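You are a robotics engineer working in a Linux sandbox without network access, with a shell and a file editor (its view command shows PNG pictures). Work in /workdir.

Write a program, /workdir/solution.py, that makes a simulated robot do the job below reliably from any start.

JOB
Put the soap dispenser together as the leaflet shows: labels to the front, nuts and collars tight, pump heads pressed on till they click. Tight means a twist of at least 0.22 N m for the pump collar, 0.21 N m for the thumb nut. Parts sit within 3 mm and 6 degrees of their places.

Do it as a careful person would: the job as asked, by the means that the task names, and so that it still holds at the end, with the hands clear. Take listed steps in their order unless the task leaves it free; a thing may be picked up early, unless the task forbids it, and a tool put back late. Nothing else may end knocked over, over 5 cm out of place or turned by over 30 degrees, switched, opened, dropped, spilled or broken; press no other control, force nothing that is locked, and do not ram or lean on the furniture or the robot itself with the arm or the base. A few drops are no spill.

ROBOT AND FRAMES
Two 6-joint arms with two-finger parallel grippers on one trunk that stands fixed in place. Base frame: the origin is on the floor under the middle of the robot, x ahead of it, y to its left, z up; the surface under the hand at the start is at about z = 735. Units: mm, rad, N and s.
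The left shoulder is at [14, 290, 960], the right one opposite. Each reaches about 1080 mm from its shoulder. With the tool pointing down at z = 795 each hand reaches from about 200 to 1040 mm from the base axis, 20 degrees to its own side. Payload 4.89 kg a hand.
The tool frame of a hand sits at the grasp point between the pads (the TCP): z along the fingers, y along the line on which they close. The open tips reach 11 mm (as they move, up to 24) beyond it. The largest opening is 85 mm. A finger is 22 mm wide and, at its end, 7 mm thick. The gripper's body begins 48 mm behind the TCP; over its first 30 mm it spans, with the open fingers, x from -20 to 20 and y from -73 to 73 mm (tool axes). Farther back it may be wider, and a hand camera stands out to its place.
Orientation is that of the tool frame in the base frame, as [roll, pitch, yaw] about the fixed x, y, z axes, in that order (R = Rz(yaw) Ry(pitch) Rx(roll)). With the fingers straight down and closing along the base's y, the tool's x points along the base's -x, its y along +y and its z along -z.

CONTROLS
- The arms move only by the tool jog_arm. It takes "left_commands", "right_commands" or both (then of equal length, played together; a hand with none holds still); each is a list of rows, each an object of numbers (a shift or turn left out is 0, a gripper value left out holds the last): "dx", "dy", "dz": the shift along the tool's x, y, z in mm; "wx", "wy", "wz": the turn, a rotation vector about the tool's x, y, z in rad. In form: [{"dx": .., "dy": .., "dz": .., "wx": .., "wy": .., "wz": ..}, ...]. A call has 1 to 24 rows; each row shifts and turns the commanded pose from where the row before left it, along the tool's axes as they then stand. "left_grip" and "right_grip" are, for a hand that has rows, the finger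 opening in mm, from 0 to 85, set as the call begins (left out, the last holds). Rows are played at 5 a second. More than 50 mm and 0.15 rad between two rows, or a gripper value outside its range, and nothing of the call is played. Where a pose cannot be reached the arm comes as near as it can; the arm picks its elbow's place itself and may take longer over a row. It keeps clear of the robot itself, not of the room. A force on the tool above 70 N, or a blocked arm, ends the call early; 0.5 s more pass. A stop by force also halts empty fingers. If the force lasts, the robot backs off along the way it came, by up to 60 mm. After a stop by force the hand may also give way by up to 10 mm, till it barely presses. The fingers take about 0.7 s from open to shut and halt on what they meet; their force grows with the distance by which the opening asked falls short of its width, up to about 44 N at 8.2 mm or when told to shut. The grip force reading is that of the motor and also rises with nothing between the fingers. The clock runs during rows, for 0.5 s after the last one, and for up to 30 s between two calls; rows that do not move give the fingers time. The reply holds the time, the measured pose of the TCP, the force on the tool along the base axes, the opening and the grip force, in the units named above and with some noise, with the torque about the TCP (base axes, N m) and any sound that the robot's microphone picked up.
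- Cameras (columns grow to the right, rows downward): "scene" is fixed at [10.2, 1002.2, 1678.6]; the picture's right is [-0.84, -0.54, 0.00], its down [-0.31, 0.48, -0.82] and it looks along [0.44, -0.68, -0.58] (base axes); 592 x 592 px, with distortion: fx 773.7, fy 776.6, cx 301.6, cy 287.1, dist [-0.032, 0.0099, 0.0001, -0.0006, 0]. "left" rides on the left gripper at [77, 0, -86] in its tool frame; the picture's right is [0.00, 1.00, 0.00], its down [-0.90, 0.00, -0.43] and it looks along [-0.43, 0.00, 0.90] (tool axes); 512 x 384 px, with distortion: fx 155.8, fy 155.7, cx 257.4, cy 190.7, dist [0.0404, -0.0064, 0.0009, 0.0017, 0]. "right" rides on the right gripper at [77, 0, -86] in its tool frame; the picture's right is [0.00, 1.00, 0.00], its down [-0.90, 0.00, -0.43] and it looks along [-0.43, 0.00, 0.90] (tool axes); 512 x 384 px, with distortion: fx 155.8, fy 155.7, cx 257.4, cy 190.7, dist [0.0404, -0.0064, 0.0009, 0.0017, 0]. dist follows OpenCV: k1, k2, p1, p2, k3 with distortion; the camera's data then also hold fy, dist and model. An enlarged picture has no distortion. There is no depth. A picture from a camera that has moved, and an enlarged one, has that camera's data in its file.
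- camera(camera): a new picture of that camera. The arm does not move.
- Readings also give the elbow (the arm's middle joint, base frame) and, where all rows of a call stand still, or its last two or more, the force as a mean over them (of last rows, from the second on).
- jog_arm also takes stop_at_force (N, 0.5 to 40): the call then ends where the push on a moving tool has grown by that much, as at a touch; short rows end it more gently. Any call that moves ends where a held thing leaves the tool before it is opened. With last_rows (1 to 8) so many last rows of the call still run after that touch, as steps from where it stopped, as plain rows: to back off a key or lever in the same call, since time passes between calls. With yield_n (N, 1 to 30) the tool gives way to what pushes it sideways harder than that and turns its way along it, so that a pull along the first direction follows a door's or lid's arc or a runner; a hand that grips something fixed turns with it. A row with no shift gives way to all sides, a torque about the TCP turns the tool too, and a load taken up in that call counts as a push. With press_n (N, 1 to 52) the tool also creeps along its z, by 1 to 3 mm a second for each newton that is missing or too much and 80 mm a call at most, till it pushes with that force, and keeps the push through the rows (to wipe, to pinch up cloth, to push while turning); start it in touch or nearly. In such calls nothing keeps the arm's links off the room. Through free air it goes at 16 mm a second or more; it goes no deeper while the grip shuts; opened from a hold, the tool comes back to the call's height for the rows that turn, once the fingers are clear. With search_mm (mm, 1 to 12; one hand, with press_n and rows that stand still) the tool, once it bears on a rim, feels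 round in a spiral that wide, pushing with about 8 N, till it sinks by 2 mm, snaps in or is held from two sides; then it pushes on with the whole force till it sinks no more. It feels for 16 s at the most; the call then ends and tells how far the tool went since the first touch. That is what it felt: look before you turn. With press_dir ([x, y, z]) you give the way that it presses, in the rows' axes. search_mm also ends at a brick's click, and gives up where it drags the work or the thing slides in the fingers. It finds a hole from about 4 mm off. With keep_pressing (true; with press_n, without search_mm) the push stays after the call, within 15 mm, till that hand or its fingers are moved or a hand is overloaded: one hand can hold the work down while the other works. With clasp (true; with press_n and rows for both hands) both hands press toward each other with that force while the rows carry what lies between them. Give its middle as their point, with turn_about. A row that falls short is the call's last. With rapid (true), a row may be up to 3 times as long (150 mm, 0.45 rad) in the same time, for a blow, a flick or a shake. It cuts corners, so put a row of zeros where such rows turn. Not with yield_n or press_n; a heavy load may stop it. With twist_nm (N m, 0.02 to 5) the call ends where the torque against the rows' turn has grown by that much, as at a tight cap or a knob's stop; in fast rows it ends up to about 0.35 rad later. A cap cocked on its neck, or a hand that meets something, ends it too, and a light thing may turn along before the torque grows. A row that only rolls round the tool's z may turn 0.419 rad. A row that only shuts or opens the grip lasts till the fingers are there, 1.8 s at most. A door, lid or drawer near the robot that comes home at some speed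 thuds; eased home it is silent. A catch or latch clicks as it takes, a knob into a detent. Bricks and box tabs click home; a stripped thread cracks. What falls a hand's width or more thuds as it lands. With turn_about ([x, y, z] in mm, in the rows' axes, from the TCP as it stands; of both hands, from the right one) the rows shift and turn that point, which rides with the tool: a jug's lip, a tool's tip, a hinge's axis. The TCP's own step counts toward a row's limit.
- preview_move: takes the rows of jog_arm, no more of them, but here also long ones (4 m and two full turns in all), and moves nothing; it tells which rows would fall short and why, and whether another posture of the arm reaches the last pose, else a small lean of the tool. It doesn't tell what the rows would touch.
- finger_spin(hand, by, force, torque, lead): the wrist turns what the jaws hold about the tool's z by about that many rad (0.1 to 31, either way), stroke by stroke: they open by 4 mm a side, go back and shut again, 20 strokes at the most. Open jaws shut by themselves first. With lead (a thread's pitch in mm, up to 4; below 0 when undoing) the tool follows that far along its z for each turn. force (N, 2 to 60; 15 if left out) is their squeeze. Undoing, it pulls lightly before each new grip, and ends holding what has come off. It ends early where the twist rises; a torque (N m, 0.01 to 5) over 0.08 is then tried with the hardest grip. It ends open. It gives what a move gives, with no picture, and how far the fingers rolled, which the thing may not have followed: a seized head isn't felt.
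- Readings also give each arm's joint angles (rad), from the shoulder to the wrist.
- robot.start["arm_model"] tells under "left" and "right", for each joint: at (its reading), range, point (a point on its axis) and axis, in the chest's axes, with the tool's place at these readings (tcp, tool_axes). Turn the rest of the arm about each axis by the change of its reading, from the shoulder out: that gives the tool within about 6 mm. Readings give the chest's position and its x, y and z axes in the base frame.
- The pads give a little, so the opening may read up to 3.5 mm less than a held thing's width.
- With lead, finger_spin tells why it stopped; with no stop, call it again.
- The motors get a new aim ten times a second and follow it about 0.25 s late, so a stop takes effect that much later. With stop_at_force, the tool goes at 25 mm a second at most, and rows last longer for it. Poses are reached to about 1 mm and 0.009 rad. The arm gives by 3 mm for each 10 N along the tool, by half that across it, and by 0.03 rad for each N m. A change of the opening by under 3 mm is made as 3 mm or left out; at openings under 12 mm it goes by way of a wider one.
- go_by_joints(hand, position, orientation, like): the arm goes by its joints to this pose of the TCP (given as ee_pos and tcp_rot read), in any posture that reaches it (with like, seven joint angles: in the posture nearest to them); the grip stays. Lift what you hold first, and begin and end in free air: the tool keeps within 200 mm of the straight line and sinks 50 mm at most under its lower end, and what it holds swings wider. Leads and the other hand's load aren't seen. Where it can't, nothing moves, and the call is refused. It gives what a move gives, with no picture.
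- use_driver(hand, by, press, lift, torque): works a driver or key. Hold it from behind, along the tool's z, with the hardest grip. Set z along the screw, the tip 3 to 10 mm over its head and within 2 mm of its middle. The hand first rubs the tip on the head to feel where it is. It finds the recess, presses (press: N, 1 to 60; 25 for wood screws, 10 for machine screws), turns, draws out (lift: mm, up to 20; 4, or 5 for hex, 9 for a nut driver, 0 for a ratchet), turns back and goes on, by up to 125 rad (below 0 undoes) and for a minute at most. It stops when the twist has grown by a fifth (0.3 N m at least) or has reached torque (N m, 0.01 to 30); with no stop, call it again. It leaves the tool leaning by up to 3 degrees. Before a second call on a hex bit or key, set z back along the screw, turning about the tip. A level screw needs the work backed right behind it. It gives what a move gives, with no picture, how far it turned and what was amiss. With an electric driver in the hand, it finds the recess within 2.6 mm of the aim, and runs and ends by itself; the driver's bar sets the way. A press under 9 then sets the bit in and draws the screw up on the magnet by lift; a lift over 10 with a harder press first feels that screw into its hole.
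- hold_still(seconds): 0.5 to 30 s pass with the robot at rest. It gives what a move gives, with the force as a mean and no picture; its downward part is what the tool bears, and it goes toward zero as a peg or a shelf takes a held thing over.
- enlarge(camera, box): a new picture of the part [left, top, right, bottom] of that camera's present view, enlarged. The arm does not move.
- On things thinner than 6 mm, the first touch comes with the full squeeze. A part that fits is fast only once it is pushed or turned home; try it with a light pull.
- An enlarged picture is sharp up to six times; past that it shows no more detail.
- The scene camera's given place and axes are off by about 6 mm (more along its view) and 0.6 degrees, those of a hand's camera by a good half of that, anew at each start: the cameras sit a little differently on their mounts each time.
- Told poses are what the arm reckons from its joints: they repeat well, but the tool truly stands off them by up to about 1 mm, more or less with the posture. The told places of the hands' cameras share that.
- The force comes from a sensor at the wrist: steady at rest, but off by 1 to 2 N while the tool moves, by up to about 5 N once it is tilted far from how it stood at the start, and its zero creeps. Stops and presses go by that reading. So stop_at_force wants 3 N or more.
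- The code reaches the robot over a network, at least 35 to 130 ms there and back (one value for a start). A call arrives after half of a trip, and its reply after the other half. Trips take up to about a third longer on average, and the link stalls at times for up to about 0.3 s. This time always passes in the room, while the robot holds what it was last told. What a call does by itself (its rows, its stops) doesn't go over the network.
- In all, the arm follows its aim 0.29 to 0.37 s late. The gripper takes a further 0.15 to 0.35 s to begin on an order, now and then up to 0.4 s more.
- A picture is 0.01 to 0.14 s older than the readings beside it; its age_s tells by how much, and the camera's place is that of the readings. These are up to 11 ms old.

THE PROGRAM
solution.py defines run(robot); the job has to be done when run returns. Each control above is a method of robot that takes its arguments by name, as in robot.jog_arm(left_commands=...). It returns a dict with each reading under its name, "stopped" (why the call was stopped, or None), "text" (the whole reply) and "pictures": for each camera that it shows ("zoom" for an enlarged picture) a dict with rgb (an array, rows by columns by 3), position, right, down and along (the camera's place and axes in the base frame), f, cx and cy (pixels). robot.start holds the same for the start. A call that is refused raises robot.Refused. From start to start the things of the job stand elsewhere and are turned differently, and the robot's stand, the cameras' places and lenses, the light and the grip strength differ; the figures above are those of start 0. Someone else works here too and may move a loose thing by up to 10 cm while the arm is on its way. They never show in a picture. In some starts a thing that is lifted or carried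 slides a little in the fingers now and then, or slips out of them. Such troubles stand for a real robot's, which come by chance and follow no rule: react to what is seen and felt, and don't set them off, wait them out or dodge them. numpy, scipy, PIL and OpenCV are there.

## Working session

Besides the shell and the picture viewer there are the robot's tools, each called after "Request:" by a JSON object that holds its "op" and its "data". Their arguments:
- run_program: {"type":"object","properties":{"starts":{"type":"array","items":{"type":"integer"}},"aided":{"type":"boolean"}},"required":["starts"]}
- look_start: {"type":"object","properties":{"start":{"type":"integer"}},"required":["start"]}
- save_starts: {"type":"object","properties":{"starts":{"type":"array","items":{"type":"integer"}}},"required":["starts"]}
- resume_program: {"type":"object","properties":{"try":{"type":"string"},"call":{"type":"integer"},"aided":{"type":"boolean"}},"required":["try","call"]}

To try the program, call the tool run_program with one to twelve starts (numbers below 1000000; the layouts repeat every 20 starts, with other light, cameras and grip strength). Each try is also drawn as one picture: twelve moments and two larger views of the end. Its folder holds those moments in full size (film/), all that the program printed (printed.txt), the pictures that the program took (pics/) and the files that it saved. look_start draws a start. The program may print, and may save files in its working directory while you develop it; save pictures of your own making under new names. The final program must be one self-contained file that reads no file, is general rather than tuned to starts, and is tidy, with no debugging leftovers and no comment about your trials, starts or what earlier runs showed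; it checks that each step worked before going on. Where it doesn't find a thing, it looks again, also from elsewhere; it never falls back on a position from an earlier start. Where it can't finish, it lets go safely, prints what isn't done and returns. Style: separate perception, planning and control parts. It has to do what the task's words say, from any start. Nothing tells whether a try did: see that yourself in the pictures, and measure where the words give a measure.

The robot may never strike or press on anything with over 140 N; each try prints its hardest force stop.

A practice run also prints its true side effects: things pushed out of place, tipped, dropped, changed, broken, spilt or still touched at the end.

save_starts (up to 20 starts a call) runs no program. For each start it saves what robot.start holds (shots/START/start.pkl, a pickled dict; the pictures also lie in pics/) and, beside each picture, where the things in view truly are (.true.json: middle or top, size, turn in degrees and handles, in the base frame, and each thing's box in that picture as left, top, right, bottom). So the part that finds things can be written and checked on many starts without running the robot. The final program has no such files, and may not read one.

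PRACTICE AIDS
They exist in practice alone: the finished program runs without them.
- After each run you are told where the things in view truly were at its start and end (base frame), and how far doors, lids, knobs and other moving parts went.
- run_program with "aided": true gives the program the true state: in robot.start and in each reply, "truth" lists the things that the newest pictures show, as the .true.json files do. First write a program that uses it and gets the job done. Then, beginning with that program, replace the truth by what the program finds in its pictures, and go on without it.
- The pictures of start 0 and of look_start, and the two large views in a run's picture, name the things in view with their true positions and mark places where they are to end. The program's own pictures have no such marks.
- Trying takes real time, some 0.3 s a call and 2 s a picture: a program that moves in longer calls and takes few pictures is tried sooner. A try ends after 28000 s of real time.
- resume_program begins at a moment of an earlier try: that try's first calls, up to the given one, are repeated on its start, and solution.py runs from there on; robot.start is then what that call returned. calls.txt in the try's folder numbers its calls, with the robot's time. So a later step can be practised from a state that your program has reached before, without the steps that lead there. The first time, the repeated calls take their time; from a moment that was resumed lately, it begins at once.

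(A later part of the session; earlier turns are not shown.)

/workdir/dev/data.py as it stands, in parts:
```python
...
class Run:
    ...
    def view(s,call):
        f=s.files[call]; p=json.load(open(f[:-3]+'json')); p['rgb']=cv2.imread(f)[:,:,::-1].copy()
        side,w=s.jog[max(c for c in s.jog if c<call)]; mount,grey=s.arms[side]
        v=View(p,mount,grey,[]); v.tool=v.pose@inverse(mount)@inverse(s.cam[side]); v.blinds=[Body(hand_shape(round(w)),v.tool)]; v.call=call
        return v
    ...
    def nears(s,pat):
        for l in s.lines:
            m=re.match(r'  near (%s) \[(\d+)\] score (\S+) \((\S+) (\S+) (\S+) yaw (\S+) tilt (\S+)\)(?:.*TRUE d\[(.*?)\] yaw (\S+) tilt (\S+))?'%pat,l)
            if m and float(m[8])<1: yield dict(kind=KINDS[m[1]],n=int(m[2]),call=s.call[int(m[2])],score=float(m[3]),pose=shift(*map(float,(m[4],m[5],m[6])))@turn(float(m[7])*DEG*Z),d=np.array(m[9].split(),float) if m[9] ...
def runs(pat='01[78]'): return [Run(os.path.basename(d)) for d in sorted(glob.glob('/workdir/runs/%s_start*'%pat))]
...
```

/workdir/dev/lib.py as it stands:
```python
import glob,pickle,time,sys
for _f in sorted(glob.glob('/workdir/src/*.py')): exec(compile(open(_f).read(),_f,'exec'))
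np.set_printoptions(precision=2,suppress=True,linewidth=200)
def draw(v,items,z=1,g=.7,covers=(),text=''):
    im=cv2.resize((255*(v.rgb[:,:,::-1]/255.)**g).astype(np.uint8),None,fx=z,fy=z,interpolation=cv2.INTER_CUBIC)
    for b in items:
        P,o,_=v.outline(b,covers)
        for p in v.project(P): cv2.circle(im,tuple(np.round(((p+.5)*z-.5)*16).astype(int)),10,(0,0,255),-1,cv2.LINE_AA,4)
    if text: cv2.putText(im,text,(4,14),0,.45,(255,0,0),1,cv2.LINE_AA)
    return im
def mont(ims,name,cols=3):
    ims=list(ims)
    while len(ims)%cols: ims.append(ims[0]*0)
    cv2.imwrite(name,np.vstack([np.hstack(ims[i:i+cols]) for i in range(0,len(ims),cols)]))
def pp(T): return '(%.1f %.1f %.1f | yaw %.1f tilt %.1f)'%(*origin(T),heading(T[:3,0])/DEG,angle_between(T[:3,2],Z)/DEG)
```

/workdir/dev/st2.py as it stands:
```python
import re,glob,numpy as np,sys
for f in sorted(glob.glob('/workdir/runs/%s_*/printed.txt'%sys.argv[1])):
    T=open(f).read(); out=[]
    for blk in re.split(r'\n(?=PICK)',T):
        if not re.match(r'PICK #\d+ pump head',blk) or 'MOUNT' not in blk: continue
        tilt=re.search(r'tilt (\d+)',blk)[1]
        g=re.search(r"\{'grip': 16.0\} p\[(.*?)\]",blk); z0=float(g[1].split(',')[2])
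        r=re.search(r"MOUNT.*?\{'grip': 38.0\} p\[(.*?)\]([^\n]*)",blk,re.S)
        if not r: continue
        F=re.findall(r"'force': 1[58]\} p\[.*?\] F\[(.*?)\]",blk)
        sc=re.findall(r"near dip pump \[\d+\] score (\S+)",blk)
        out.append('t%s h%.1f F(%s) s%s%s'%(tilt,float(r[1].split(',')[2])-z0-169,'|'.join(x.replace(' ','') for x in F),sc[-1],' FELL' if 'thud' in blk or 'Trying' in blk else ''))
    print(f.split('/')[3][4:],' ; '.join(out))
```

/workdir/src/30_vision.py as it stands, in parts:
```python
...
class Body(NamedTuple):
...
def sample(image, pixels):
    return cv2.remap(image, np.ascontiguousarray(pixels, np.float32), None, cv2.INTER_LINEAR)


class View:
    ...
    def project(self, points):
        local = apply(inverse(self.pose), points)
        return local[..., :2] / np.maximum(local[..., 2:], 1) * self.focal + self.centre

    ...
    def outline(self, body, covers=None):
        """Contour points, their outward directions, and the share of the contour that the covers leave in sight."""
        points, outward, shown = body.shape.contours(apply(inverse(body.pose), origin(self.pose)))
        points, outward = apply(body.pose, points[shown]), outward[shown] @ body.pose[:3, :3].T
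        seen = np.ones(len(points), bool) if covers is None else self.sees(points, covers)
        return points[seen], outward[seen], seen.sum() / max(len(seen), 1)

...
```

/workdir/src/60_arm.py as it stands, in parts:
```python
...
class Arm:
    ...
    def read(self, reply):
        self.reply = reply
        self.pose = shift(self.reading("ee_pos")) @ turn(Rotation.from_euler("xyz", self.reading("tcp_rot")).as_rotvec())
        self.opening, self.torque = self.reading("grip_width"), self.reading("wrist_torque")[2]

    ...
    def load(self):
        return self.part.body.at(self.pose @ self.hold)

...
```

```bash
cd /workdir && python3 dev/st2.py '01[78]' | cut -c1-220; cat runs/023_start118/printed.txt | cut -c1-1200 | head
```

```text
start103 t0 h6.1 F(-0.9,1.1,12.9) s0.58 ; t0 h4.3 F(-3.6,-0.9,11.0) s0.60 ; t0 h5.4 F(-1.2,-1.1,10.5) s0.28
start104 t0 h5.7 F(-2.2,0.8,10.2) s0.52 ; t0 h6.0 F(-0.6,-0.1,9.9) s0.65 ; t0 h6.7 F(-2.3,-0.2,11.6) s0.59
start106 t0 h6.3 F(0.0,0.5,10.2) s0.60 ; t0 h5.6 F(-2.4,-1.9,11.5) s0.62 ; t0 h5.6 F(0.1,-0.3,0.5|-2.0,-0.7,10.8) s0.21
start107 t0 h5.9 F(-0.7,-1.3,11.3) s0.73 ; t0 h5.7 F(-1.3,-0.5,10.0) s0.61 ; t15 h7.0 F(-1.2,-0.3,11.1) s0.48
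start108 t0 h5.4 F(-0.1,0.0,-0.8|-0.6,0.1,12.1) s0.55 ; t0 h5.6 F(-1.6,1.1,9.9) s0.58 ; t0 h5.3 F(-1.0,-0.3,11.6) s0.49
start109 t0 h5.5 F(-1.4,-0.7,11.9) s0.61 ; t0 h6.9 F(-2.1,-1.4,10.2) s0.58 ; t0 h6.8 F(-1.3,-1.2,8.8) s0.26
start111 t0 h5.5 F(-1.4,1.4,11.6) s0.60 ; t0 h6.3 F(-0.3,-0.6,10.8) s0.64 ; t0 h5.4 F(1.0,-0.4,0.3|-1.0,-1.3,13.1) s0.16
start112 t0 h7.9 F(0.9,0.4,8.2) s0.66 ; t0 h5.3 F(-1.4,-1.0,11.4) s0.64 ; t0 h5.3 F(-0.3,0.1,0.7|-0.6,0.1,1.2|-0.3,0.0,0.0|-1.2,-0.7,9.2) s0.19
start113 t0 h5.8 F(1.0,0.3,12.1) s0.62 ; t0 h5.8 F(-0.2,-0.5,11.6) s0.64 ; t0 h5.5 F(-0.3,-0.8,12.0) s0.74
start116 t0 h5.7 F(-0.9,0.1,11.0) s0.52 ; t0 h6.2 F(-1.0,1.5,11.5) s0.26 ; t0 h5.9 F(-1.1,-0.7,12.0) s0.56
start117 t0 h5.7 F(-0.7,-0.9,11.9) s0.70 ; t0 h6.0 F(1.5,-0.5,-0.2|-0.9,-0.7,10.3) s0.66 ; t0 h5.4 F(0.8,0.1,-0.3|-0.6,-1.1,9.1) s0.19
start118 t0 h4.6 F(-0.9,-1.2,10.9) s0.22 ; t0 h6.7 F(-2.0,-2.3,13.1) s0.23 FELL ; t0 h5.7 F(-1.2,-1.2,10.8) s0.69 ; t0 h6.6 F(-0.3,1.0,13.1) s0.67 FELL
start119 t0 h6.7 F(-0.3,1.5,11.8) s0.44 ; t0 h7.0 F(-1.5,1.6,10.1) s0.55 ; t0 h5.1 F(-1.6,-1.2,10.3) s0.22
start120 t0 h6.0 F(-1.1,-1.2,12.3) s0.68 ; t0 h5.1 F(0.5,-0.2,1.1|0.0,-1.0,10.3) s0.19 ; t15 h5.7 F(-2.0,-2.4,12.6) s0.48
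start121 t0 h9.8 F(0.2,0.8,1.1) s0.49 FELL ; t0 h5.5 F(0.7,-1.2,10.5) s0.55
start122 t0 h5.0 F(-2.2,0.4,10.6) s0.56 ; t0 h4.5 F(-1.4,-0.7,11.4) s0.12 ; t0 h5.8 F(1.4,-2.0,2.5|1.3,-1.6,2.9|1.3,-1.6,2.4|1.1,-2.1,3.9|1.0,-1.3,2.6|1.1,-1.7,3.4|1.6,-1.9,2.5|0.9,-1.8,3.7|2.0,-1.6,3.3|1.7,-1.7,2.4|1.4,
start125 
start134 t0 h6.3 F(0.2,0.1,0.1|-1.1,1.6,11.5) s0.51 ; t0 h5.7 F(-0.4,1.4,9.5) s0.65 ; t15 h6.1 F(0.0,-0.5,9.6) s0.76
(728.4, -80.6)
  h9.9 F0.4 (10.0, 0) ;  h9.4 F2.2 (9.0, 0) ;  h8.5 F4.3 (8.0, 0) ;  h7.8 F5.7 (7.0, 0) ;  h7.0 F7.9 (7.0, 0) ;  h6.3 F7.7 (6.0, 0) ;  h5.9 F10.0 (5.0, 0) ;  h5.5 F12.1 (5.0, 0) ;  h5.0 F14.3 (5.0, 0) ;  h4.4 F16.3 (4.0, 0) ;  h4.0 F17.7 (4.0, 1) ;  h0.6 F14.4 (0.0, 0) True;
(727.3, -158.3)
  h16.4 F26.8 (25.0, 15) ;  h15.0 F26.5 (25.0, 15) ;  h14.4 F28.4 (25.0, 15) ;  h11.8 F26.7 (24.0, 15) ;  h11.3 F27.7 (24.0, 15) ;  h10.7 F29.7 (23.0, 14) ;  h7.5 F26.1 (23.0, 14) ;  h7.0 F27.6 (23.0, 14) ;  h4.0 F24.6 (23.0, 14) ;  h2.5 F23.6 (23.0, 14) ;  h0.8 F24.0 (22.0, 13) ;  h0.4 F25.6 (22.0, 13) ;
```

```bash
cd /workdir && n=$(grep -n "^MOUNT" runs/018_start122/printed.txt | tail -1 | cut -d: -f1); sed -n "$((n-8)),$((n+62))p" runs/018_start122/printed.txt | cut -c1-190; echo; n=$(grep -n "^MOUNT" runs/018_start112/printed.txt | tail -1 | cut -d: -f1); sed -n "$((n)),$((n+18))p" runs/018_start112/printed.txt | cut -c1-190
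```

```text
PICK #630 pump head right w26 tilt 0 real 2259
    #631 t1034 r n14 {'grip': 38.0} p[664.7, -373.9, 827.7] F[-0.4, -0.5, 1.0] Mz-0.02 w38.0 g0  
  near pump head [146] score 0.74 (665.1 -372.6 747.0 yaw -106.1 tilt 0.0) moved [-0.27  0.52 -0.  ] 0.2 TRUE d[ 14.66 386.33 168.5 ] yaw -85.0 tilt 1
    #633 t1036 r n2  p[663.9, -372.8, 817.6] F[-0.1, -0.5, 1.2] Mz-0.02 w38.0 g0  
    #634 t1036 r n1  p[665.5, -373.0, 817.7] F[-0.2, -0.7, 0.4] Mz-0.04 w38.0 g0  
    #635 t1039 r n9 {'force': 8} p[665.4, -373.0, 777.3] F[-0.1, -0.7, 0.9] Mz-0.02 w38.0 g0  
    #636 t1040 r n1 {'grip': 16.0} p[666.4, -371.3, 778.5] F[3.9, 3.0, 2.5] Mz-0.08 w25.5 g46  
    #637 t1042 r n2  p[665.3, -373.0, 804.0] F[-0.1, -0.2, -0.1] Mz-0.04 w25.5 g46  
MOUNT #637 ('pump head', (78, 0, 169)) (687.1 -59.7 916.0 yaw -84.7 tilt 0.0) real 2279
    #638 t1046 r n16  p[687.9, -59.4, 1010.1] F[0.2, -0.6, 1.3] Mz-0.02 w25.5 g46  
  inhand pump head 147 score 0.52 was 0.09 [-5.44  0.24  7.58] [  0.63 -27.66   2.65] TRUE d[ -7.3   78.74 -63.  ] yaw -85.0 tilt 1
  near stand [148, 149] score 0.60 (680.9 18.3 747.0 yaw -84.7 tilt 0.0) moved [ 0.05  0.29 -0.  ] 0.0 TRUE d[-0.89  0.21 -0.03] yaw -85.0 tilt 0
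  near dip pump [150] score 0.53 (687.4 -59.3 773.5 yaw -54.7 tilt 0.0) moved [0.2  0.16 0.  ] 0.0 TRUE d[0.63 0.28 0.47] yaw -59.0 tilt 0
    #642 t1050 r n6  p[694.3, -59.9, 1010.0] F[1.0, -1.0, 1.2] Mz-0.05 w25.5 g46  
  inhand pump head 151 score 0.59 was 0.56 [ 0.42 -0.07 -1.31] [-0.05 -0.76  0.36] TRUE d[ -7.57  78.48 -63.03] yaw -85.0 tilt 1
  near stand [152, 153] score 0.58 (680.9 17.7 747.0 yaw -84.8 tilt 0.0) moved [ 0.07 -0.56 -0.  ] 0.1 TRUE d[-0.96  0.76 -0.03] yaw -85.0 tilt 0
  near dip pump [154] score 0.00 (687.3 -59.9 773.5 yaw -54.8 tilt 0.0) moved [ 0.06 -0.01  0.  ] 0.0 TRUE d[0.66 0.87 0.47] yaw -59.0 tilt 0
    #646 t1054 r n1  p[694.2, -59.8, 1010.1] F[0.8, -1.1, 1.2] Mz-0.07 w25.5 g46  
    #647 t1055 r n4  p[694.5, -60.7, 962.7] F[1.4, -1.3, 1.9] Mz-0.08 w25.5 g47  
    #648 t1056 r n1  p[694.5, -60.6, 963.2] F[1.2, -1.5, 2.0] Mz-0.10 w25.5 g46  
    #649 t1058 r n6 {'force': 15} p[694.3, -60.6, 959.7] F[1.4, -2.0, 2.5] Mz-0.09 w25.5 g46 STOP the force on the tool changed by as much as was as 
    #650 t1059 r n2  p[694.1, -60.6, 960.6] F[1.0, -1.2, 1.6] Mz-0.07 w25.5 g46  
    #651 t1060 r n5 {'force': 18} p[694.5, -60.7, 959.7] F[1.3, -1.6, 2.9] Mz-0.07 w25.5 g46 STOP the force on the tool changed by as much as was as 
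    #652 t1061 r n2  p[693.4, -61.5, 960.7] F[1.1, -1.0, 1.6] Mz-0.06 w25.5 g46  
    #653 t1063 r n5 {'force': 18} p[693.6, -61.4, 959.5] F[1.3, -1.6, 2.4] Mz-0.10 w25.5 g46 STOP the force on the tool changed by as much as was as 
    #654 t1064 r n2  p[693.7, -61.4, 960.7] F[1.1, -1.4, 1.6] Mz-0.09 w25.5 g47  
    #655 t1065 r n5 {'force': 18} p[693.8, -61.5, 959.7] F[1.1, -2.1, 3.9] Mz-0.12 w25.5 g46 STOP the force on the tool changed by as much as was as 
    #656 t1066 r n2  p[693.8, -61.4, 960.8] F[0.8, -1.6, 1.8] Mz-0.10 w25.5 g46  
    #657 t1068 r n5 {'force': 18} p[694.7, -61.2, 959.6] F[1.0, -1.3, 2.6] Mz-0.07 w25.5 g46 STOP the force on the tool changed by as much as was as 
    #658 t1069 r n2  p[694.7, -61.1, 960.5] F[1.3, -1.5, 1.7] Mz-0.09 w25.5 g46  
    #659 t1071 r n5 {'force': 18} p[695.0, -61.2, 959.8] F[1.1, -1.7, 3.4] Mz-0.09 w25.5 g45 STOP the force on the tool changed by as much as was as 
    #660 t1072 r n2  p[694.3, -60.3, 960.7] F[0.9, -1.2, 1.2] Mz-0.10 w25.5 g46  
    #661 t1073 r n5 {'force': 18} p[694.6, -60.3, 959.6] F[1.6, -1.9, 2.5] Mz-0.11 w25.5 g46 STOP the force on the tool changed by as much as was as 
    #662 t1074 r n2  p[692.9, -60.3, 960.6] F[1.5, -1.1, 0.9] Mz-0.06 w25.5 g46  
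    #663 t1076 r n5 {'force': 18} p[693.3, -60.6, 959.5] F[0.9, -1.8, 3.7] Mz-0.10 w25.5 g46 STOP the force on the tool changed by as much as was as 
    #664 t1077 r n2  p[692.1, -61.2, 960.8] F[1.0, -1.5, 1.2] Mz-0.10 w25.5 g46  
    #665 t1078 r n5 {'force': 18} p[692.0, -61.5, 959.7] F[2.0, -1.6, 3.3] Mz-0.07 w25.5 g46 STOP the force on the tool changed by as much as was as 
    #666 t1079 r n2  p[692.2, -62.9, 960.9] F[1.4, -0.7, 1.6] Mz-0.03 w25.5 g46  
    #667 t1081 r n5 {'force': 18} p[692.7, -62.9, 959.4] F[1.7, -1.7, 2.4] Mz-0.10 w25.5 g46 STOP the force on the tool changed by as much as was as 
    #668 t1082 r n2  p[693.2, -63.5, 960.5] F[1.3, -1.2, 1.7] Mz-0.08 w25.5 g46  
    #669 t1084 r n5 {'force': 18} p[694.0, -63.0, 959.5] F[1.4, -1.6, 3.9] Mz-0.08 w25.5 g45 STOP the force on the tool changed by as much as was as 
    #670 t1084 r n2  p[695.4, -63.3, 960.6] F[0.8, -1.2, 1.2] Mz-0.07 w25.5 g46  
    #671 t1086 r n5 {'force': 18} p[695.5, -63.3, 959.4] F[1.5, -1.1, 2.5] Mz-0.03 w25.5 g46 STOP the force on the tool changed by as much as was as 
    #672 t1087 r n2  p[696.0, -62.4, 960.4] F[0.7, -1.5, 1.5] Mz-0.08 w25.5 g46  
    #673 t1089 r n5 {'force': 18} p[696.4, -62.1, 959.4] F[1.4, -1.5, 2.0] Mz-0.08 w25.5 g46 STOP the force on the tool changed by as much as was as 
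    #674 t1090 r n2  p[695.5, -61.4, 960.7] F[1.0, -1.4, 1.5] Mz-0.07 w25.5 g46  
    #675 t1091 r n5 {'force': 18} p[696.0, -61.7, 959.4] F[1.4, -1.2, 2.0] Mz-0.04 w25.2 g46 STOP the force on the tool changed by as much as was as 
    #676 t1092 r n2  p[695.0, -60.9, 960.7] F[0.8, -0.6, 2.2] Mz-0.02 w25.2 g46  
    #677 t1094 r n5 {'force': 18} p[695.7, -60.7, 959.6] F[1.6, -1.5, 2.4] Mz-0.08 w25.2 g46 STOP the force on the tool changed by as much as was as 
    #678 t1095 r n2  p[692.7, -59.3, 960.4] F[1.0, -1.4, 1.4] Mz-0.08 w25.2 g46  
    #679 t1096 r n5 {'force': 18} p[692.9, -59.3, 959.3] F[2.0, -1.5, 2.4] Mz-0.06 w25.2 g46 STOP the force on the tool changed by as much as was as 
    #680 t1098 r n2  p[691.2, -58.9, 960.4] F[1.8, -1.3, 1.5] Mz-0.08 w25.2 g46  
    #681 t1099 r n5 {'force': 18} p[691.8, -59.0, 959.2] F[1.4, -1.8, 2.7] Mz-0.08 w25.2 g46 STOP the force on the tool changed by as much as was as 
    #682 t1100 r n2  p[691.0, -59.6, 960.5] F[1.4, -1.4, 1.3] Mz-0.08 w25.2 g46  
    #683 t1102 r n5 {'force': 18} p[691.2, -59.7, 959.4] F[1.5, -1.4, 2.3] Mz-0.08 w25.2 g46 STOP the force on the tool changed by as much as was as 
    #684 t1103 r n4  p[693.2, -60.9, 1009.0] F[1.3, -1.9, 1.2] Mz-0.12 w25.2 g46  
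    #685 t1104 r n1  p[693.3, -60.9, 1008.8] F[1.0, -1.6, 1.0] Mz-0.10 w25.2 g46  
  inhand pump head 155 score 0.65 was 0.44 [ 4.29  0.13 -7.54] [-0.42 27.16  3.1 ] TRUE d[ -6.49  79.36 -61.92] yaw -85.0 tilt 1
  near stand [156, 157] score 0.60 (680.9 17.6 747.0 yaw -84.8 tilt 0.0) moved [-0.01 -0.1  -0.  ] 0.0 TRUE d[-0.95  0.86 -0.03] yaw -85.0 tilt 0
  near dip pump [158] score 0.00 (687.3 -60.0 773.5 yaw -54.8 tilt 0.0) moved [0. 0. 0.] 0.0 TRUE d[0.74 1.96 0.47] yaw -58.0 tilt 0
    #689 t1108 r n6  p[685.7, -59.6, 1009.5] F[-0.1, -1.0, 0.4] Mz-0.02 w25.2 g46  
  inhand pump head 159 score 0.70 was 0.59 [-0.51  0.27  0.69] [ 0.03 -0.31 -0.43] TRUE d[ -6.19  79.53 -62.5 ] yaw -85.0 tilt 1
  near stand [160, 161] score 0.59 (680.9 17.9 747.0 yaw -84.7 tilt 0.0) moved [-0.    0.29 -0.  ] 0.1 TRUE d[-0.95  0.58 -0.02] yaw -85.0 tilt 0
  near dip pump [162] score 0.42 (688.0 -58.9 773.5 yaw -54.7 tilt 0.0) moved [0.6 0.7 0. ] 0.0 TRUE d[-0.04  0.95  0.48] yaw -58.0 tilt 0
    #693 t1112 r n1  p[686.8, -58.8, 1009.1] F[0.4, -0.6, 0.0] Mz-0.01 w25.2 g46  
    #694 t1114 r n4  p[686.5, -58.3, 961.6] F[0.0, -0.5, 0.8] Mz-0.01 w25.2 g46  
    #695 t1114 r n1  p[688.0, -58.3, 962.8] F[-0.1, -0.5, 0.8] Mz-0.02 w25.2 g46  
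    #696 t1116 r n6 {'force': 15} p[687.7, -58.4, 953.5] F[-0.2, -2.4, 11.4] Mz-0.01 w25.2 g46  
    #697 t1117 r n1  p[687.7, -58.3, 953.7] F[0.9, -1.0, 2.3] Mz-0.01 w25.2 g46  
    #698 t1118 r n1 {'grip': 38.0} p[687.6, -58.4, 953.3] F[0.0, -0.8, 0.8] Mz-0.02 w37.5 g0  
    #699 t1119 r n3  p[687.9, -59.9, 1002.5] F[0.0, -0.8, 0.3] Mz-0.04 w37.5 g0  

MOUNT #757 ('pump head', (78, 0, 169)) (663.3 -61.4 916.0 yaw -91.5 tilt 0.0) real 2645
    #758 t1220 r n16  p[663.2, -61.3, 1008.6] F[0.0, -0.4, -0.3] Mz0.00 w25.5 g41  
  inhand pump head 163 score 0.72 was 0.63 [-0.89  0.14  2.04] [ 0.08 -1.87  0.24] TRUE d[  1.61  76.81 -62.8 ] yaw -92.0 tilt 1
  near stand [164, 165] score 0.64 (665.1 15.4 747.0 yaw -91.4 tilt 0.0) moved [0.04 0.15 0.  ] 0.1 TRUE d[-0.11  0.47 -0.02] yaw -91.0 tilt 0
  near dip pump [166] score 0.19 (665.0 -61.6 773.5 yaw -61.4 tilt 0.0) moved [ 1.62 -0.36 -0.  ] 0.0 TRUE d[-2.03 -0.38  0.48] yaw -60.0 tilt 0
    #762 t1224 r n1  p[663.0, -61.2, 1008.8] F[-0.2, -0.1, -0.4] Mz0.02 w25.5 g41  
    #763 t1226 r n4  p[663.7, -61.1, 961.1] F[0.0, 0.1, 0.1] Mz0.02 w25.5 g41  
    #764 t1226 r n1  p[663.7, -61.2, 961.1] F[-0.2, 0.1, 0.0] Mz0.01 w25.5 g41  
    #765 t1228 r n6 {'force': 15} p[663.9, -61.0, 957.8] F[-0.3, 0.1, 0.7] Mz-0.01 w25.5 g41 STOP the force on the tool changed by as much as was as 
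    #766 t1229 r n2  p[663.9, -61.1, 959.9] F[-0.1, 0.1, -0.3] Mz0.00 w25.5 g42  
    #767 t1231 r n5 {'force': 18} p[664.2, -61.1, 957.7] F[-0.6, 0.1, 1.2] Mz0.02 w25.5 g41 STOP the force on the tool changed by as much as was as 
    #768 t1232 r n2  p[663.3, -61.8, 959.8] F[0.1, -0.1, -0.4] Mz-0.01 w25.5 g41  
    #769 t1234 r n5 {'force': 18} p[663.3, -61.9, 955.6] F[-0.3, 0.0, 0.0] Mz0.01 w25.5 g42 STOP the force on the tool changed by as much as was as 
    #770 t1235 r n2  p[663.5, -62.0, 958.1] F[0.0, -0.1, -0.5] Mz0.03 w25.5 g41  
    #771 t1236 r n4 {'force': 18} p[663.4, -62.1, 951.6] F[-1.2, -0.7, 9.2] Mz0.00 w25.5 g42  
    #772 t1237 r n1  p[663.3, -62.1, 951.6] F[-0.2, -0.2, 0.5] Mz0.00 w25.5 g41  
    #773 t1238 r n1 {'grip': 38.0} p[663.3, -62.1, 951.6] F[0.0, 0.0, 0.1] Mz0.00 w38.0 g0  
    #774 t1239 r n3  p[663.8, -62.0, 1001.9] F[-0.1, -0.2, -0.7] Mz0.00 w38.0 g0  
  near pump head [167] score 0.77 (662.9 -62.1 921.3 yaw -91.5 tilt 0.0) moved [-0.52 -0.89 -0.  ] 0.1 TRUE d[ 1.44 77.77 -5.8 ] yaw -92.0 tilt 1
```

```bash
cd /workdir && cat > /tmp/a.py <<'E'
exec(open('/workdir/dev/lib.py').read())
F=[o for o in pickle.load(open('/workdir/dev/faces.pkl','rb')) if o['kind']=='bottle' and o['facing']>.2]
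R=[]
for o in F:
    im=o['im']; seen=o['seen']
    z=lambda a,b:slice(105-b,105-a)
    lab=(z(54,92),slice(9,45))
    if seen[lab].mean()<.6: continue
    sm=cv2.GaussianBlur(im,(0,0),1.0)
    mn=sm.min(2); mx=sm.max(2); sat=1-mn/mx
    s=sat[lab][seen[lab]]
    pale=np.mean(s<max(.7*np.percentile(s,90),HUES[o['tint']].saturation))
    g=np.log(im.mean(2)+.03); d=cv2.GaussianBlur(g,(0,0),1.2)-cv2.GaussianBlur(g,(0,0),4)
    dv=d[lab]-np.median(d[lab],axis=0)
    tex=np.sqrt(np.mean(dv[seen[lab]]**2))
    # dark marks: how much darker than the closing
    gs=cv2.GaussianBlur(g,(0,0),1.0); bh=cv2.morphologyEx(gs[lab],cv2.MORPH_BLACKHAT,np.ones((15,1)))
    dark=np.percentile(bh[seen[lab]],95)
    ref=(z(15,42),slice(9,45)); rs=np.median(sat[ref][seen[ref]]) if seen[ref].mean()>.1 else np.nan
    R.append((o['front'],o['tint'],round(o['facing'],2),round(float(o['scale']),1),round(pale,2),round(float(tex),3),round(float(dark),2),round(float(np.median(s)),2),round(float(rs),2),o['run'][-3:],o['n'],round(seen[lab].mean(),2)))
for r in sorted(R,key=lambda r:(r[0],r[5]))[-62:]: print(*r)
print(len(R))
E
python3 /tmp/a.py
```

```text
False green 0.21 2.1 0.0 0.018 0.05 0.61 0.61 112 25 1.0
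False orange 0.25 2.1 0.0 0.018 0.03 0.88 0.8 134 39 1.0
False orange 0.26 2.1 0.0 0.019 0.04 0.75 0.65 111 43 1.0
False purple 0.2 2.1 0.12 0.019 0.05 0.42 0.42 111 49 1.0
False purple 0.26 2.1 0.0 0.019 0.05 0.43 0.52 122 40 1.0
False purple 0.2 2.2 0.09 0.02 0.05 0.41 0.46 104 41 1.0
False orange 0.25 2.1 0.0 0.02 0.05 0.8 0.76 112 36 1.0
False green 0.34 1.3 0.28 0.02 0.06 0.35 0.28 119 32 1.0
False orange 0.23 2.1 0.0 0.021 0.04 0.79 0.72 109 44 1.0
False orange 0.49 1.3 0.0 0.023 0.07 0.63 0.58 117 28 1.0
False green 0.2 2.1 0.0 0.024 0.07 0.53 0.54 118 29 1.0
False green 0.26 2.1 0.0 0.024 0.08 0.66 0.71 119 38 1.0
False purple 0.21 2.1 0.0 0.025 0.07 0.49 0.51 112 52 1.0
False orange 0.25 2.2 0.0 0.026 0.07 0.77 0.72 106 39 1.0
False purple 0.24 2.1 0.18 0.029 0.09 0.51 0.54 117 39 1.0
False purple 0.2 2.1 0.07 0.029 0.09 0.46 0.49 120 43 1.0
False purple 0.2 2.1 0.23 0.03 0.09 0.45 0.49 119 51 1.0
False purple 0.21 3.2 0.0 0.055 0.02 0.31 0.38 121 94 0.99
False green 0.34 1.4 0.21 0.084 0.11 0.36 0.21 113 40 0.99
True orange 0.23 2.2 1.0 0.045 0.16 0.06 0.43 108 34 1.0
True orange 0.25 1.3 1.0 0.046 0.17 0.06 0.58 116 27 1.0
True orange 0.22 2.2 1.0 0.049 0.15 0.04 0.79 108 38 1.0
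True purple 0.34 1.4 1.0 0.051 0.18 0.02 0.35 108 45 1.0
True orange 0.35 1.3 1.0 0.052 0.19 0.1 0.61 109 39 1.0
True orange 0.22 1.4 1.0 0.053 0.2 0.06 0.51 117 29 1.0
True orange 0.33 1.4 1.0 0.054 0.19 0.05 0.64 108 33 1.0
True orange 0.2 2.1 1.0 0.054 0.19 0.03 0.75 118 34 1.0
True purple 0.27 1.5 1.0 0.055 0.18 0.02 0.26 113 52 1.0
True purple 0.34 1.4 1.0 0.055 0.17 0.03 0.29 113 53 1.0
True orange 0.27 1.3 1.0 0.056 0.2 0.11 0.52 134 34 1.0
True purple 0.34 1.4 1.0 0.057 0.19 0.04 0.29 109 45 1.0
True orange 0.34 1.3 1.0 0.058 0.22 0.07 0.52 103 30 1.0
True green 0.31 1.3 1.0 0.06 0.2 0.06 0.43 103 21 1.0
True green 0.29 1.3 1.0 0.06 0.19 0.03 0.42 113 40 1.0
True orange 0.35 1.3 1.0 0.06 0.21 0.06 0.62 119 40 1.0
True green 0.29 1.4 1.0 0.06 0.22 0.05 0.4 134 26 1.0
True purple 0.29 1.7 1.0 0.062 0.2 0.07 0.29 112 42 1.0
True green 0.28 1.4 1.0 0.062 0.21 0.04 0.41 117 21 1.0
True purple 0.36 1.4 1.0 0.064 0.22 0.01 0.32 111 44 1.0
True green 0.33 1.3 0.0 0.064 0.21 0.31 0.45 119 31 1.0
True purple 0.33 1.4 1.0 0.064 0.22 0.04 0.3 119 46 1.0
True purple 0.3 1.4 1.0 0.064 0.22 0.07 0.23 134 40 1.0
True green 0.35 1.4 1.0 0.065 0.23 0.03 0.33 117 22 1.0
True green 0.36 1.4 1.0 0.067 0.23 0.06 0.3 134 27 1.0
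True purple 0.33 1.4 1.0 0.068 0.23 0.04 0.31 121 45 1.0
True purple 0.51 1.3 0.99 0.073 0.25 0.1 0.47 112 44 1.0
True purple 0.37 2.1 1.0 0.073 0.25 0.01 0.36 118 35 1.0
True purple 0.38 2.1 1.0 0.075 0.26 0.03 0.6 118 39 1.0
True green 0.23 3.1 1.0 0.075 0.28 0.08 0.62 134 87 1.0
True green 0.49 1.7 1.0 0.076 0.25 0.02 0.45 118 24 1.0
True green 0.34 1.4 1.0 0.076 0.26 0.05 0.35 121 27 1.0
True green 0.24 3.1 1.0 0.078 0.29 0.08 0.64 134 91 1.0
True orange 0.35 1.4 1.0 0.079 0.28 0.03 0.63 120 29 1.0
True green 0.5 1.8 0.0 0.082 0.28 0.32 0.74 119 33 1.0
True orange 0.32 1.4 1.0 0.083 0.31 0.07 0.59 122 26 1.0
True orange 0.45 1.5 1.0 0.085 0.33 0.05 0.67 104 28 1.0
True purple 0.34 1.3 1.0 0.088 0.32 0.08 0.31 122 35 1.0
True purple 0.32 1.5 1.0 0.089 0.31 0.05 0.3 106 40 1.0
True orange 0.41 1.5 1.0 0.095 0.35 0.07 0.64 106 34 1.0
True purple 0.83 2.3 1.0 0.108 0.43 0.07 0.43 120 38 1.0
True green 0.2 3.2 1.0 0.123 0.2 0.04 nan 108 83 0.88
True green 0.84 2.2 1.0 0.127 0.51 0.08 0.53 107 30 1.0
167/tmp/a.py:10: RuntimeWarning: invalid value encountered in divide
  mn=sm.min(2); mx=sm.max(2); sat=1-mn/mx
```

```bash
cd /workdir && grep -n -B2 -A1 -E "slipped|left the tool" runs/01[3-8]_*/printed.txt | cut -c6-200 | head -50; echo; grep -nE "adopt|SEARCH|Giving" runs/018_start125/printed.txt | cut -c1-150 | head -40; python3 - <<'E'
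import json,glob,collections
C=collections.defaultdict(set)
for f in glob.glob('/workdir/shots/*/**/*.true.json',recursive=True):
    j=json.load(open(f))
    for t in (j['things'] if isinstance(j,dict) else j): C[t['name'].split()[-1]].add(t['tilt'])
print(dict(C))
E
```

```text
015_start103/printed.txt-281-    #244 t414 l n17  p[635.4, -11.1, 1075.2] F[0.7, -0.4, -0.7] Mz0.01 w40.0 g34  
015_start103/printed.txt-282-  near stand [68] score 0.61 (666.3 -11.3 747.0 yaw -88.4 tilt 0.0) moved [-0.07 -0.22  0.  ] 0.0
015_start103/printed.txt:283:    #246 t416 l n17  p[656.1, -11.5, 1075.5] F[-0.2, 0.0, 1.0] Mz0.00 w27.7 g0 STOP the held thing left the tool; the commanded pose i ['heard: thud']
015_start103/printed.txt:284:Trying again: the lock bar slipped out of the fingers.
015_start103/printed.txt-285-SEARCH #246 lock bar real 668

015_start5/printed.txt-324-    #294 t502 l n17  p[664.6, -14.5, 1075.1] F[-0.4, 0.5, -1.9] Mz-0.03 w40.0 g33  
015_start5/printed.txt-325-  near stand [94] score 0.59 (696.7 -13.8 747.0 yaw -89.7 tilt 0.0) moved [ 0.34  0.11 -0.  ] 0.0
015_start5/printed.txt:326:    #296 t505 l n17  p[691.6, -14.2, 1075.4] F[-0.7, 0.9, -0.9] Mz-0.02 w30.4 g0 STOP the held thing left the tool; the commanded pose i ['heard: thud']
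015_start5/printed.txt:327:Trying again: the lock bar slipped out of the fingers.
015_start5/printed.txt-328-SEARCH #296 lock bar real 810

018_start112/printed.txt-217-    #186 t315 l n1 {'grip': 14.0} p[685.6, 228.9, 882.1] F[0.1, 0.2, 0.6] Mz0.02 w23.1 g35  
018_start112/printed.txt-218-    #187 t317 l n4  p[685.1, 228.8, 926.8] F[0.5, -0.2, -0.4] Mz0.01 w13.3 g0  
018_start112/printed.txt:219:Trying again: the purple bottle slipped out of the fingers.
018_start112/printed.txt-220-SEARCH #187 purple bottle real 497

018_start113/printed.txt-389-    #359 t615 l n3  p[564.0, 345.2, 804.5] F[-0.1, 0.1, -1.0] Mz-0.01 w28.1 g38  
018_start113/printed.txt-390-MOUNT #359 ('thumb nut', (135, 0, 122.7)) (704.0 151.3 869.7 yaw -77.7 tilt 0.0) real 974
018_start113/printed.txt:391:    #360 t617 l n17  p[563.6, 344.8, 940.1] F[-0.3, -0.1, -0.4] Mz-0.02 w18.0 g0 STOP the held thing left the tool; the commanded pose i ['heard: thud']
018_start113/printed.txt:392:Trying again: the thumb nut slipped out of the fingers.
018_start113/printed.txt-393-SEARCH #360 thumb nut real 978

018_start121/printed.txt-781-    #713 t1274 r n2  p[764.4, -337.9, 803.9] F[0.3, 0.9, -0.1] Mz0.00 w25.7 g43  
018_start121/printed.txt-782-MOUNT #713 ('pump head', (78, 0, 169)) (741.2 106.9 916.0 yaw 91.6 tilt 0.0) real 2525
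018_start121/printed.txt:783:    #714 t1278 r n22  p[750.7, -63.3, 1008.7] F[0.0, 0.6, 0.1] Mz0.00 w15.6 g0 STOP the held thing left the tool; the commanded pose i ['heard: thud']
018_start121/printed.txt:784:Trying again: the pump head slipped out of the fingers.
018_start121/printed.txt-785-SEARCH #714 pump head real 2531

28:  adopt stand True [0.57, 0.43, 0.35, 0.23] (697.0 -14.7 747.0 yaw -89.7 tilt 0.0) 
32:  adopt dip pump True [0.65, 0.61, 0.65] (733.4 -389.2 751.0 yaw -89.8 tilt 0.0) 
36:  adopt dip pump True [0.65, 0.61, 0.65] (732.8 -238.9 751.0 yaw -89.8 tilt 0.0) 
40:  adopt dip pump True [0.65, 0.61, 0.65] (733.4 -314.0 751.0 yaw -89.8 tilt 0.0) 
41:  adopt green bottle True [0.64, 0.25, 0.24, 0.13] (700.3 279.3 747.0 yaw -13.6 tilt 0.0) 
42:  adopt orange bottle True [0.68, 0.32, 0.31, 0.14] (740.2 355.8 747.0 yaw 2.1 tilt 0.0) 
43:  adopt purple bottle False [0.45, 0.1, 0.08, 0.07] (725.8 198.3 747.0 yaw 1.0 tilt 0.0) [3, 4, 5]
44:  adopt pump head True [0.9, 0.9, 0.81, 0.54] (648.3 -314.7 747.0 yaw -89.9 tilt 0.0) 
45:  adopt pump head True [0.9, 0.81, 0.54, 0.45] (648.3 -389.6 747.0 yaw -89.8 tilt 0.0) 
46:  adopt pump head True [0.81, 0.45, 0.44, 0.44] (647.9 -239.6 747.0 yaw -89.6 tilt 0.0) 
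50:  adopt green name tag True [0.0, 0.0, 0.71] (552.9 -389.8 747.0 yaw -87.2 tilt 0.0) 
54:  adopt orange name tag True [0.76, 0.0, 0.0] (552.3 -240.9 747.0 yaw -90.4 tilt 0.0) 
58:  adopt purple name tag True [0.0, 0.82, 0.0] (553.0 -314.8 747.0 yaw -88.4 tilt 0.0) 
59:  adopt pump collar True [0.78, 0.66, 0.65, 0.63] (649.7 380.6 747.0 yaw -0.0 tilt 0.0) 
60:  adopt pump collar True [0.66, 0.65, 0.63, 0.47] (634.9 283.3 747.0 yaw -0.0 tilt 0.0) 
61:  adopt pump collar True [0.65, 0.63, 0.47, 0.44] (552.6 327.4 747.0 yaw -0.0 tilt 0.0) 
62:  adopt thumb nut True [0.82, 0.37, 0.3, 0.29] (563.1 235.9 747.0 yaw -0.0 tilt 0.0) 
63:  adopt thumb nut False [0.37, 0.3, 0.29, 0.28] (652.9 182.7 747.0 yaw 0.0 tilt 0.0) [6, 7, 8]
64:SEARCH #42 purple bottle real 237
74:  adopt purple bottle True [0.55, 0.26, 0.25, 0.24] (725.6 198.4 747.0 yaw -1.0 tilt 0.0) 
75:SEARCH #59 thumb nut real 279
78:  adopt thumb nut False [0.37, 0.36, 0.34, 0.34] (181.7 361.6 749.0 yaw 1.5 tilt 90.0) [9, 10]
81:  adopt thumb nut False [0.41, 0.33, 0.33, 0.28] (764.5 282.4 761.0 yaw 42.7 tilt 90.0) [11, 12]
84:  adopt thumb nut False [0.43, 0.35, 0.34, 0.23] (203.0 117.1 749.0 yaw -0.9 tilt 90.0) [13, 14]
87:  adopt thumb nut False [0.52, 0.52, 0.51, 0.51] (713.0 319.7 761.0 yaw -115.2 tilt 90.0) [15, 16]
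91:  adopt thumb nut False [0.45, 0.41, 0.4, 0.26] (202.7 -93.2 749.0 yaw 6.7 tilt 90.0) [17, 18]
94:  adopt thumb nut False [0.42, 0.33, 0.32, 0.09] (788.9 203.2 749.0 yaw 163.1 tilt 90.0) [19, 20]
97:  adopt thumb nut False [0.41, 0.33, 0.24, 0.22] (202.8 -178.2 749.0 yaw 0.3 tilt 90.0) [21, 22]
100:  adopt thumb nut False [0.34, 0.3, 0.29, 0.27] (755.2 -399.2 761.0 yaw -149.1 tilt 90.0) [23, 24]
103:  adopt thumb nut False [0.36, 0.34, 0.32, 0.32] (555.2 -434.0 749.0 yaw -91.1 tilt 90.0) [25, 26]
106:  adopt thumb nut False [0.35, 0.33, 0.33, 0.32] (616.5 -432.5 749.0 yaw 88.2 tilt 90.0) [27, 28]
107:Giving up: the thumb nut is nowhere to be seen.
{'stand': {0}, 'bottle': {0, 90}, 'pump': {0}, 'tag': {0}, 'bar': {0}, 'collar': {0}, 'head': {0}}
```

```bash
cd /workdir && cat > /tmp/a.py <<'E'
exec(open('/workdir/dev/data.py').read())
import collections
D=collections.defaultdict(list)
for r in runs():
    for e in r.nears('thumb nut|pump collar|pump head|lock bar'):
        if e['score']<.5: continue
        v=r.view(e['call']); k=e['kind']; b=Body(k.shape,e['pose'])
        P,o,_=v.outline(b,())
        if len(P)<5: continue
        h=np.median(sample(v.hsv,v.project(P-2*o)[None])[0],0)
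        D[k.name].append(h)
for k,L in D.items(): print(k,len(L)); print(np.percentile(L,[0,2,10,50,90,98,100],axis=0).T)
E
python3 /tmp/a.py
```

```text
lock bar 34
[[198.15 200.58 207.9  219.34 225.06 228.14 230.04]
 [  0.06   0.06   0.07   0.1    0.13   0.13   0.13]
 [  0.53   0.55   0.57   0.64   0.73   0.76   0.8 ]]
thumb nut 138
[[42.31 42.73 43.05 44.07 45.29 46.31 46.51]
 [ 0.62  0.64  0.67  0.73  0.78  0.81  0.82]
 [ 0.26  0.27  0.34  0.45  0.57  0.71  0.75]]
pump collar 204
[[132.79 148.06 166.15 202.22 217.   221.59 224.28]
 [  0.03   0.04   0.05   0.07   0.09   0.11   0.12]
 [  0.3    0.33   0.39   0.51   0.6    0.66   0.76]]
pump head 198
[[ 51.47  60.59  71.38 164.54 205.31 213.56 219.53]
 [  0.04   0.05   0.06   0.08   0.11   0.13   0.13]
 [  0.09   0.09   0.11   0.14   0.17   0.18   0.2 ]]
```

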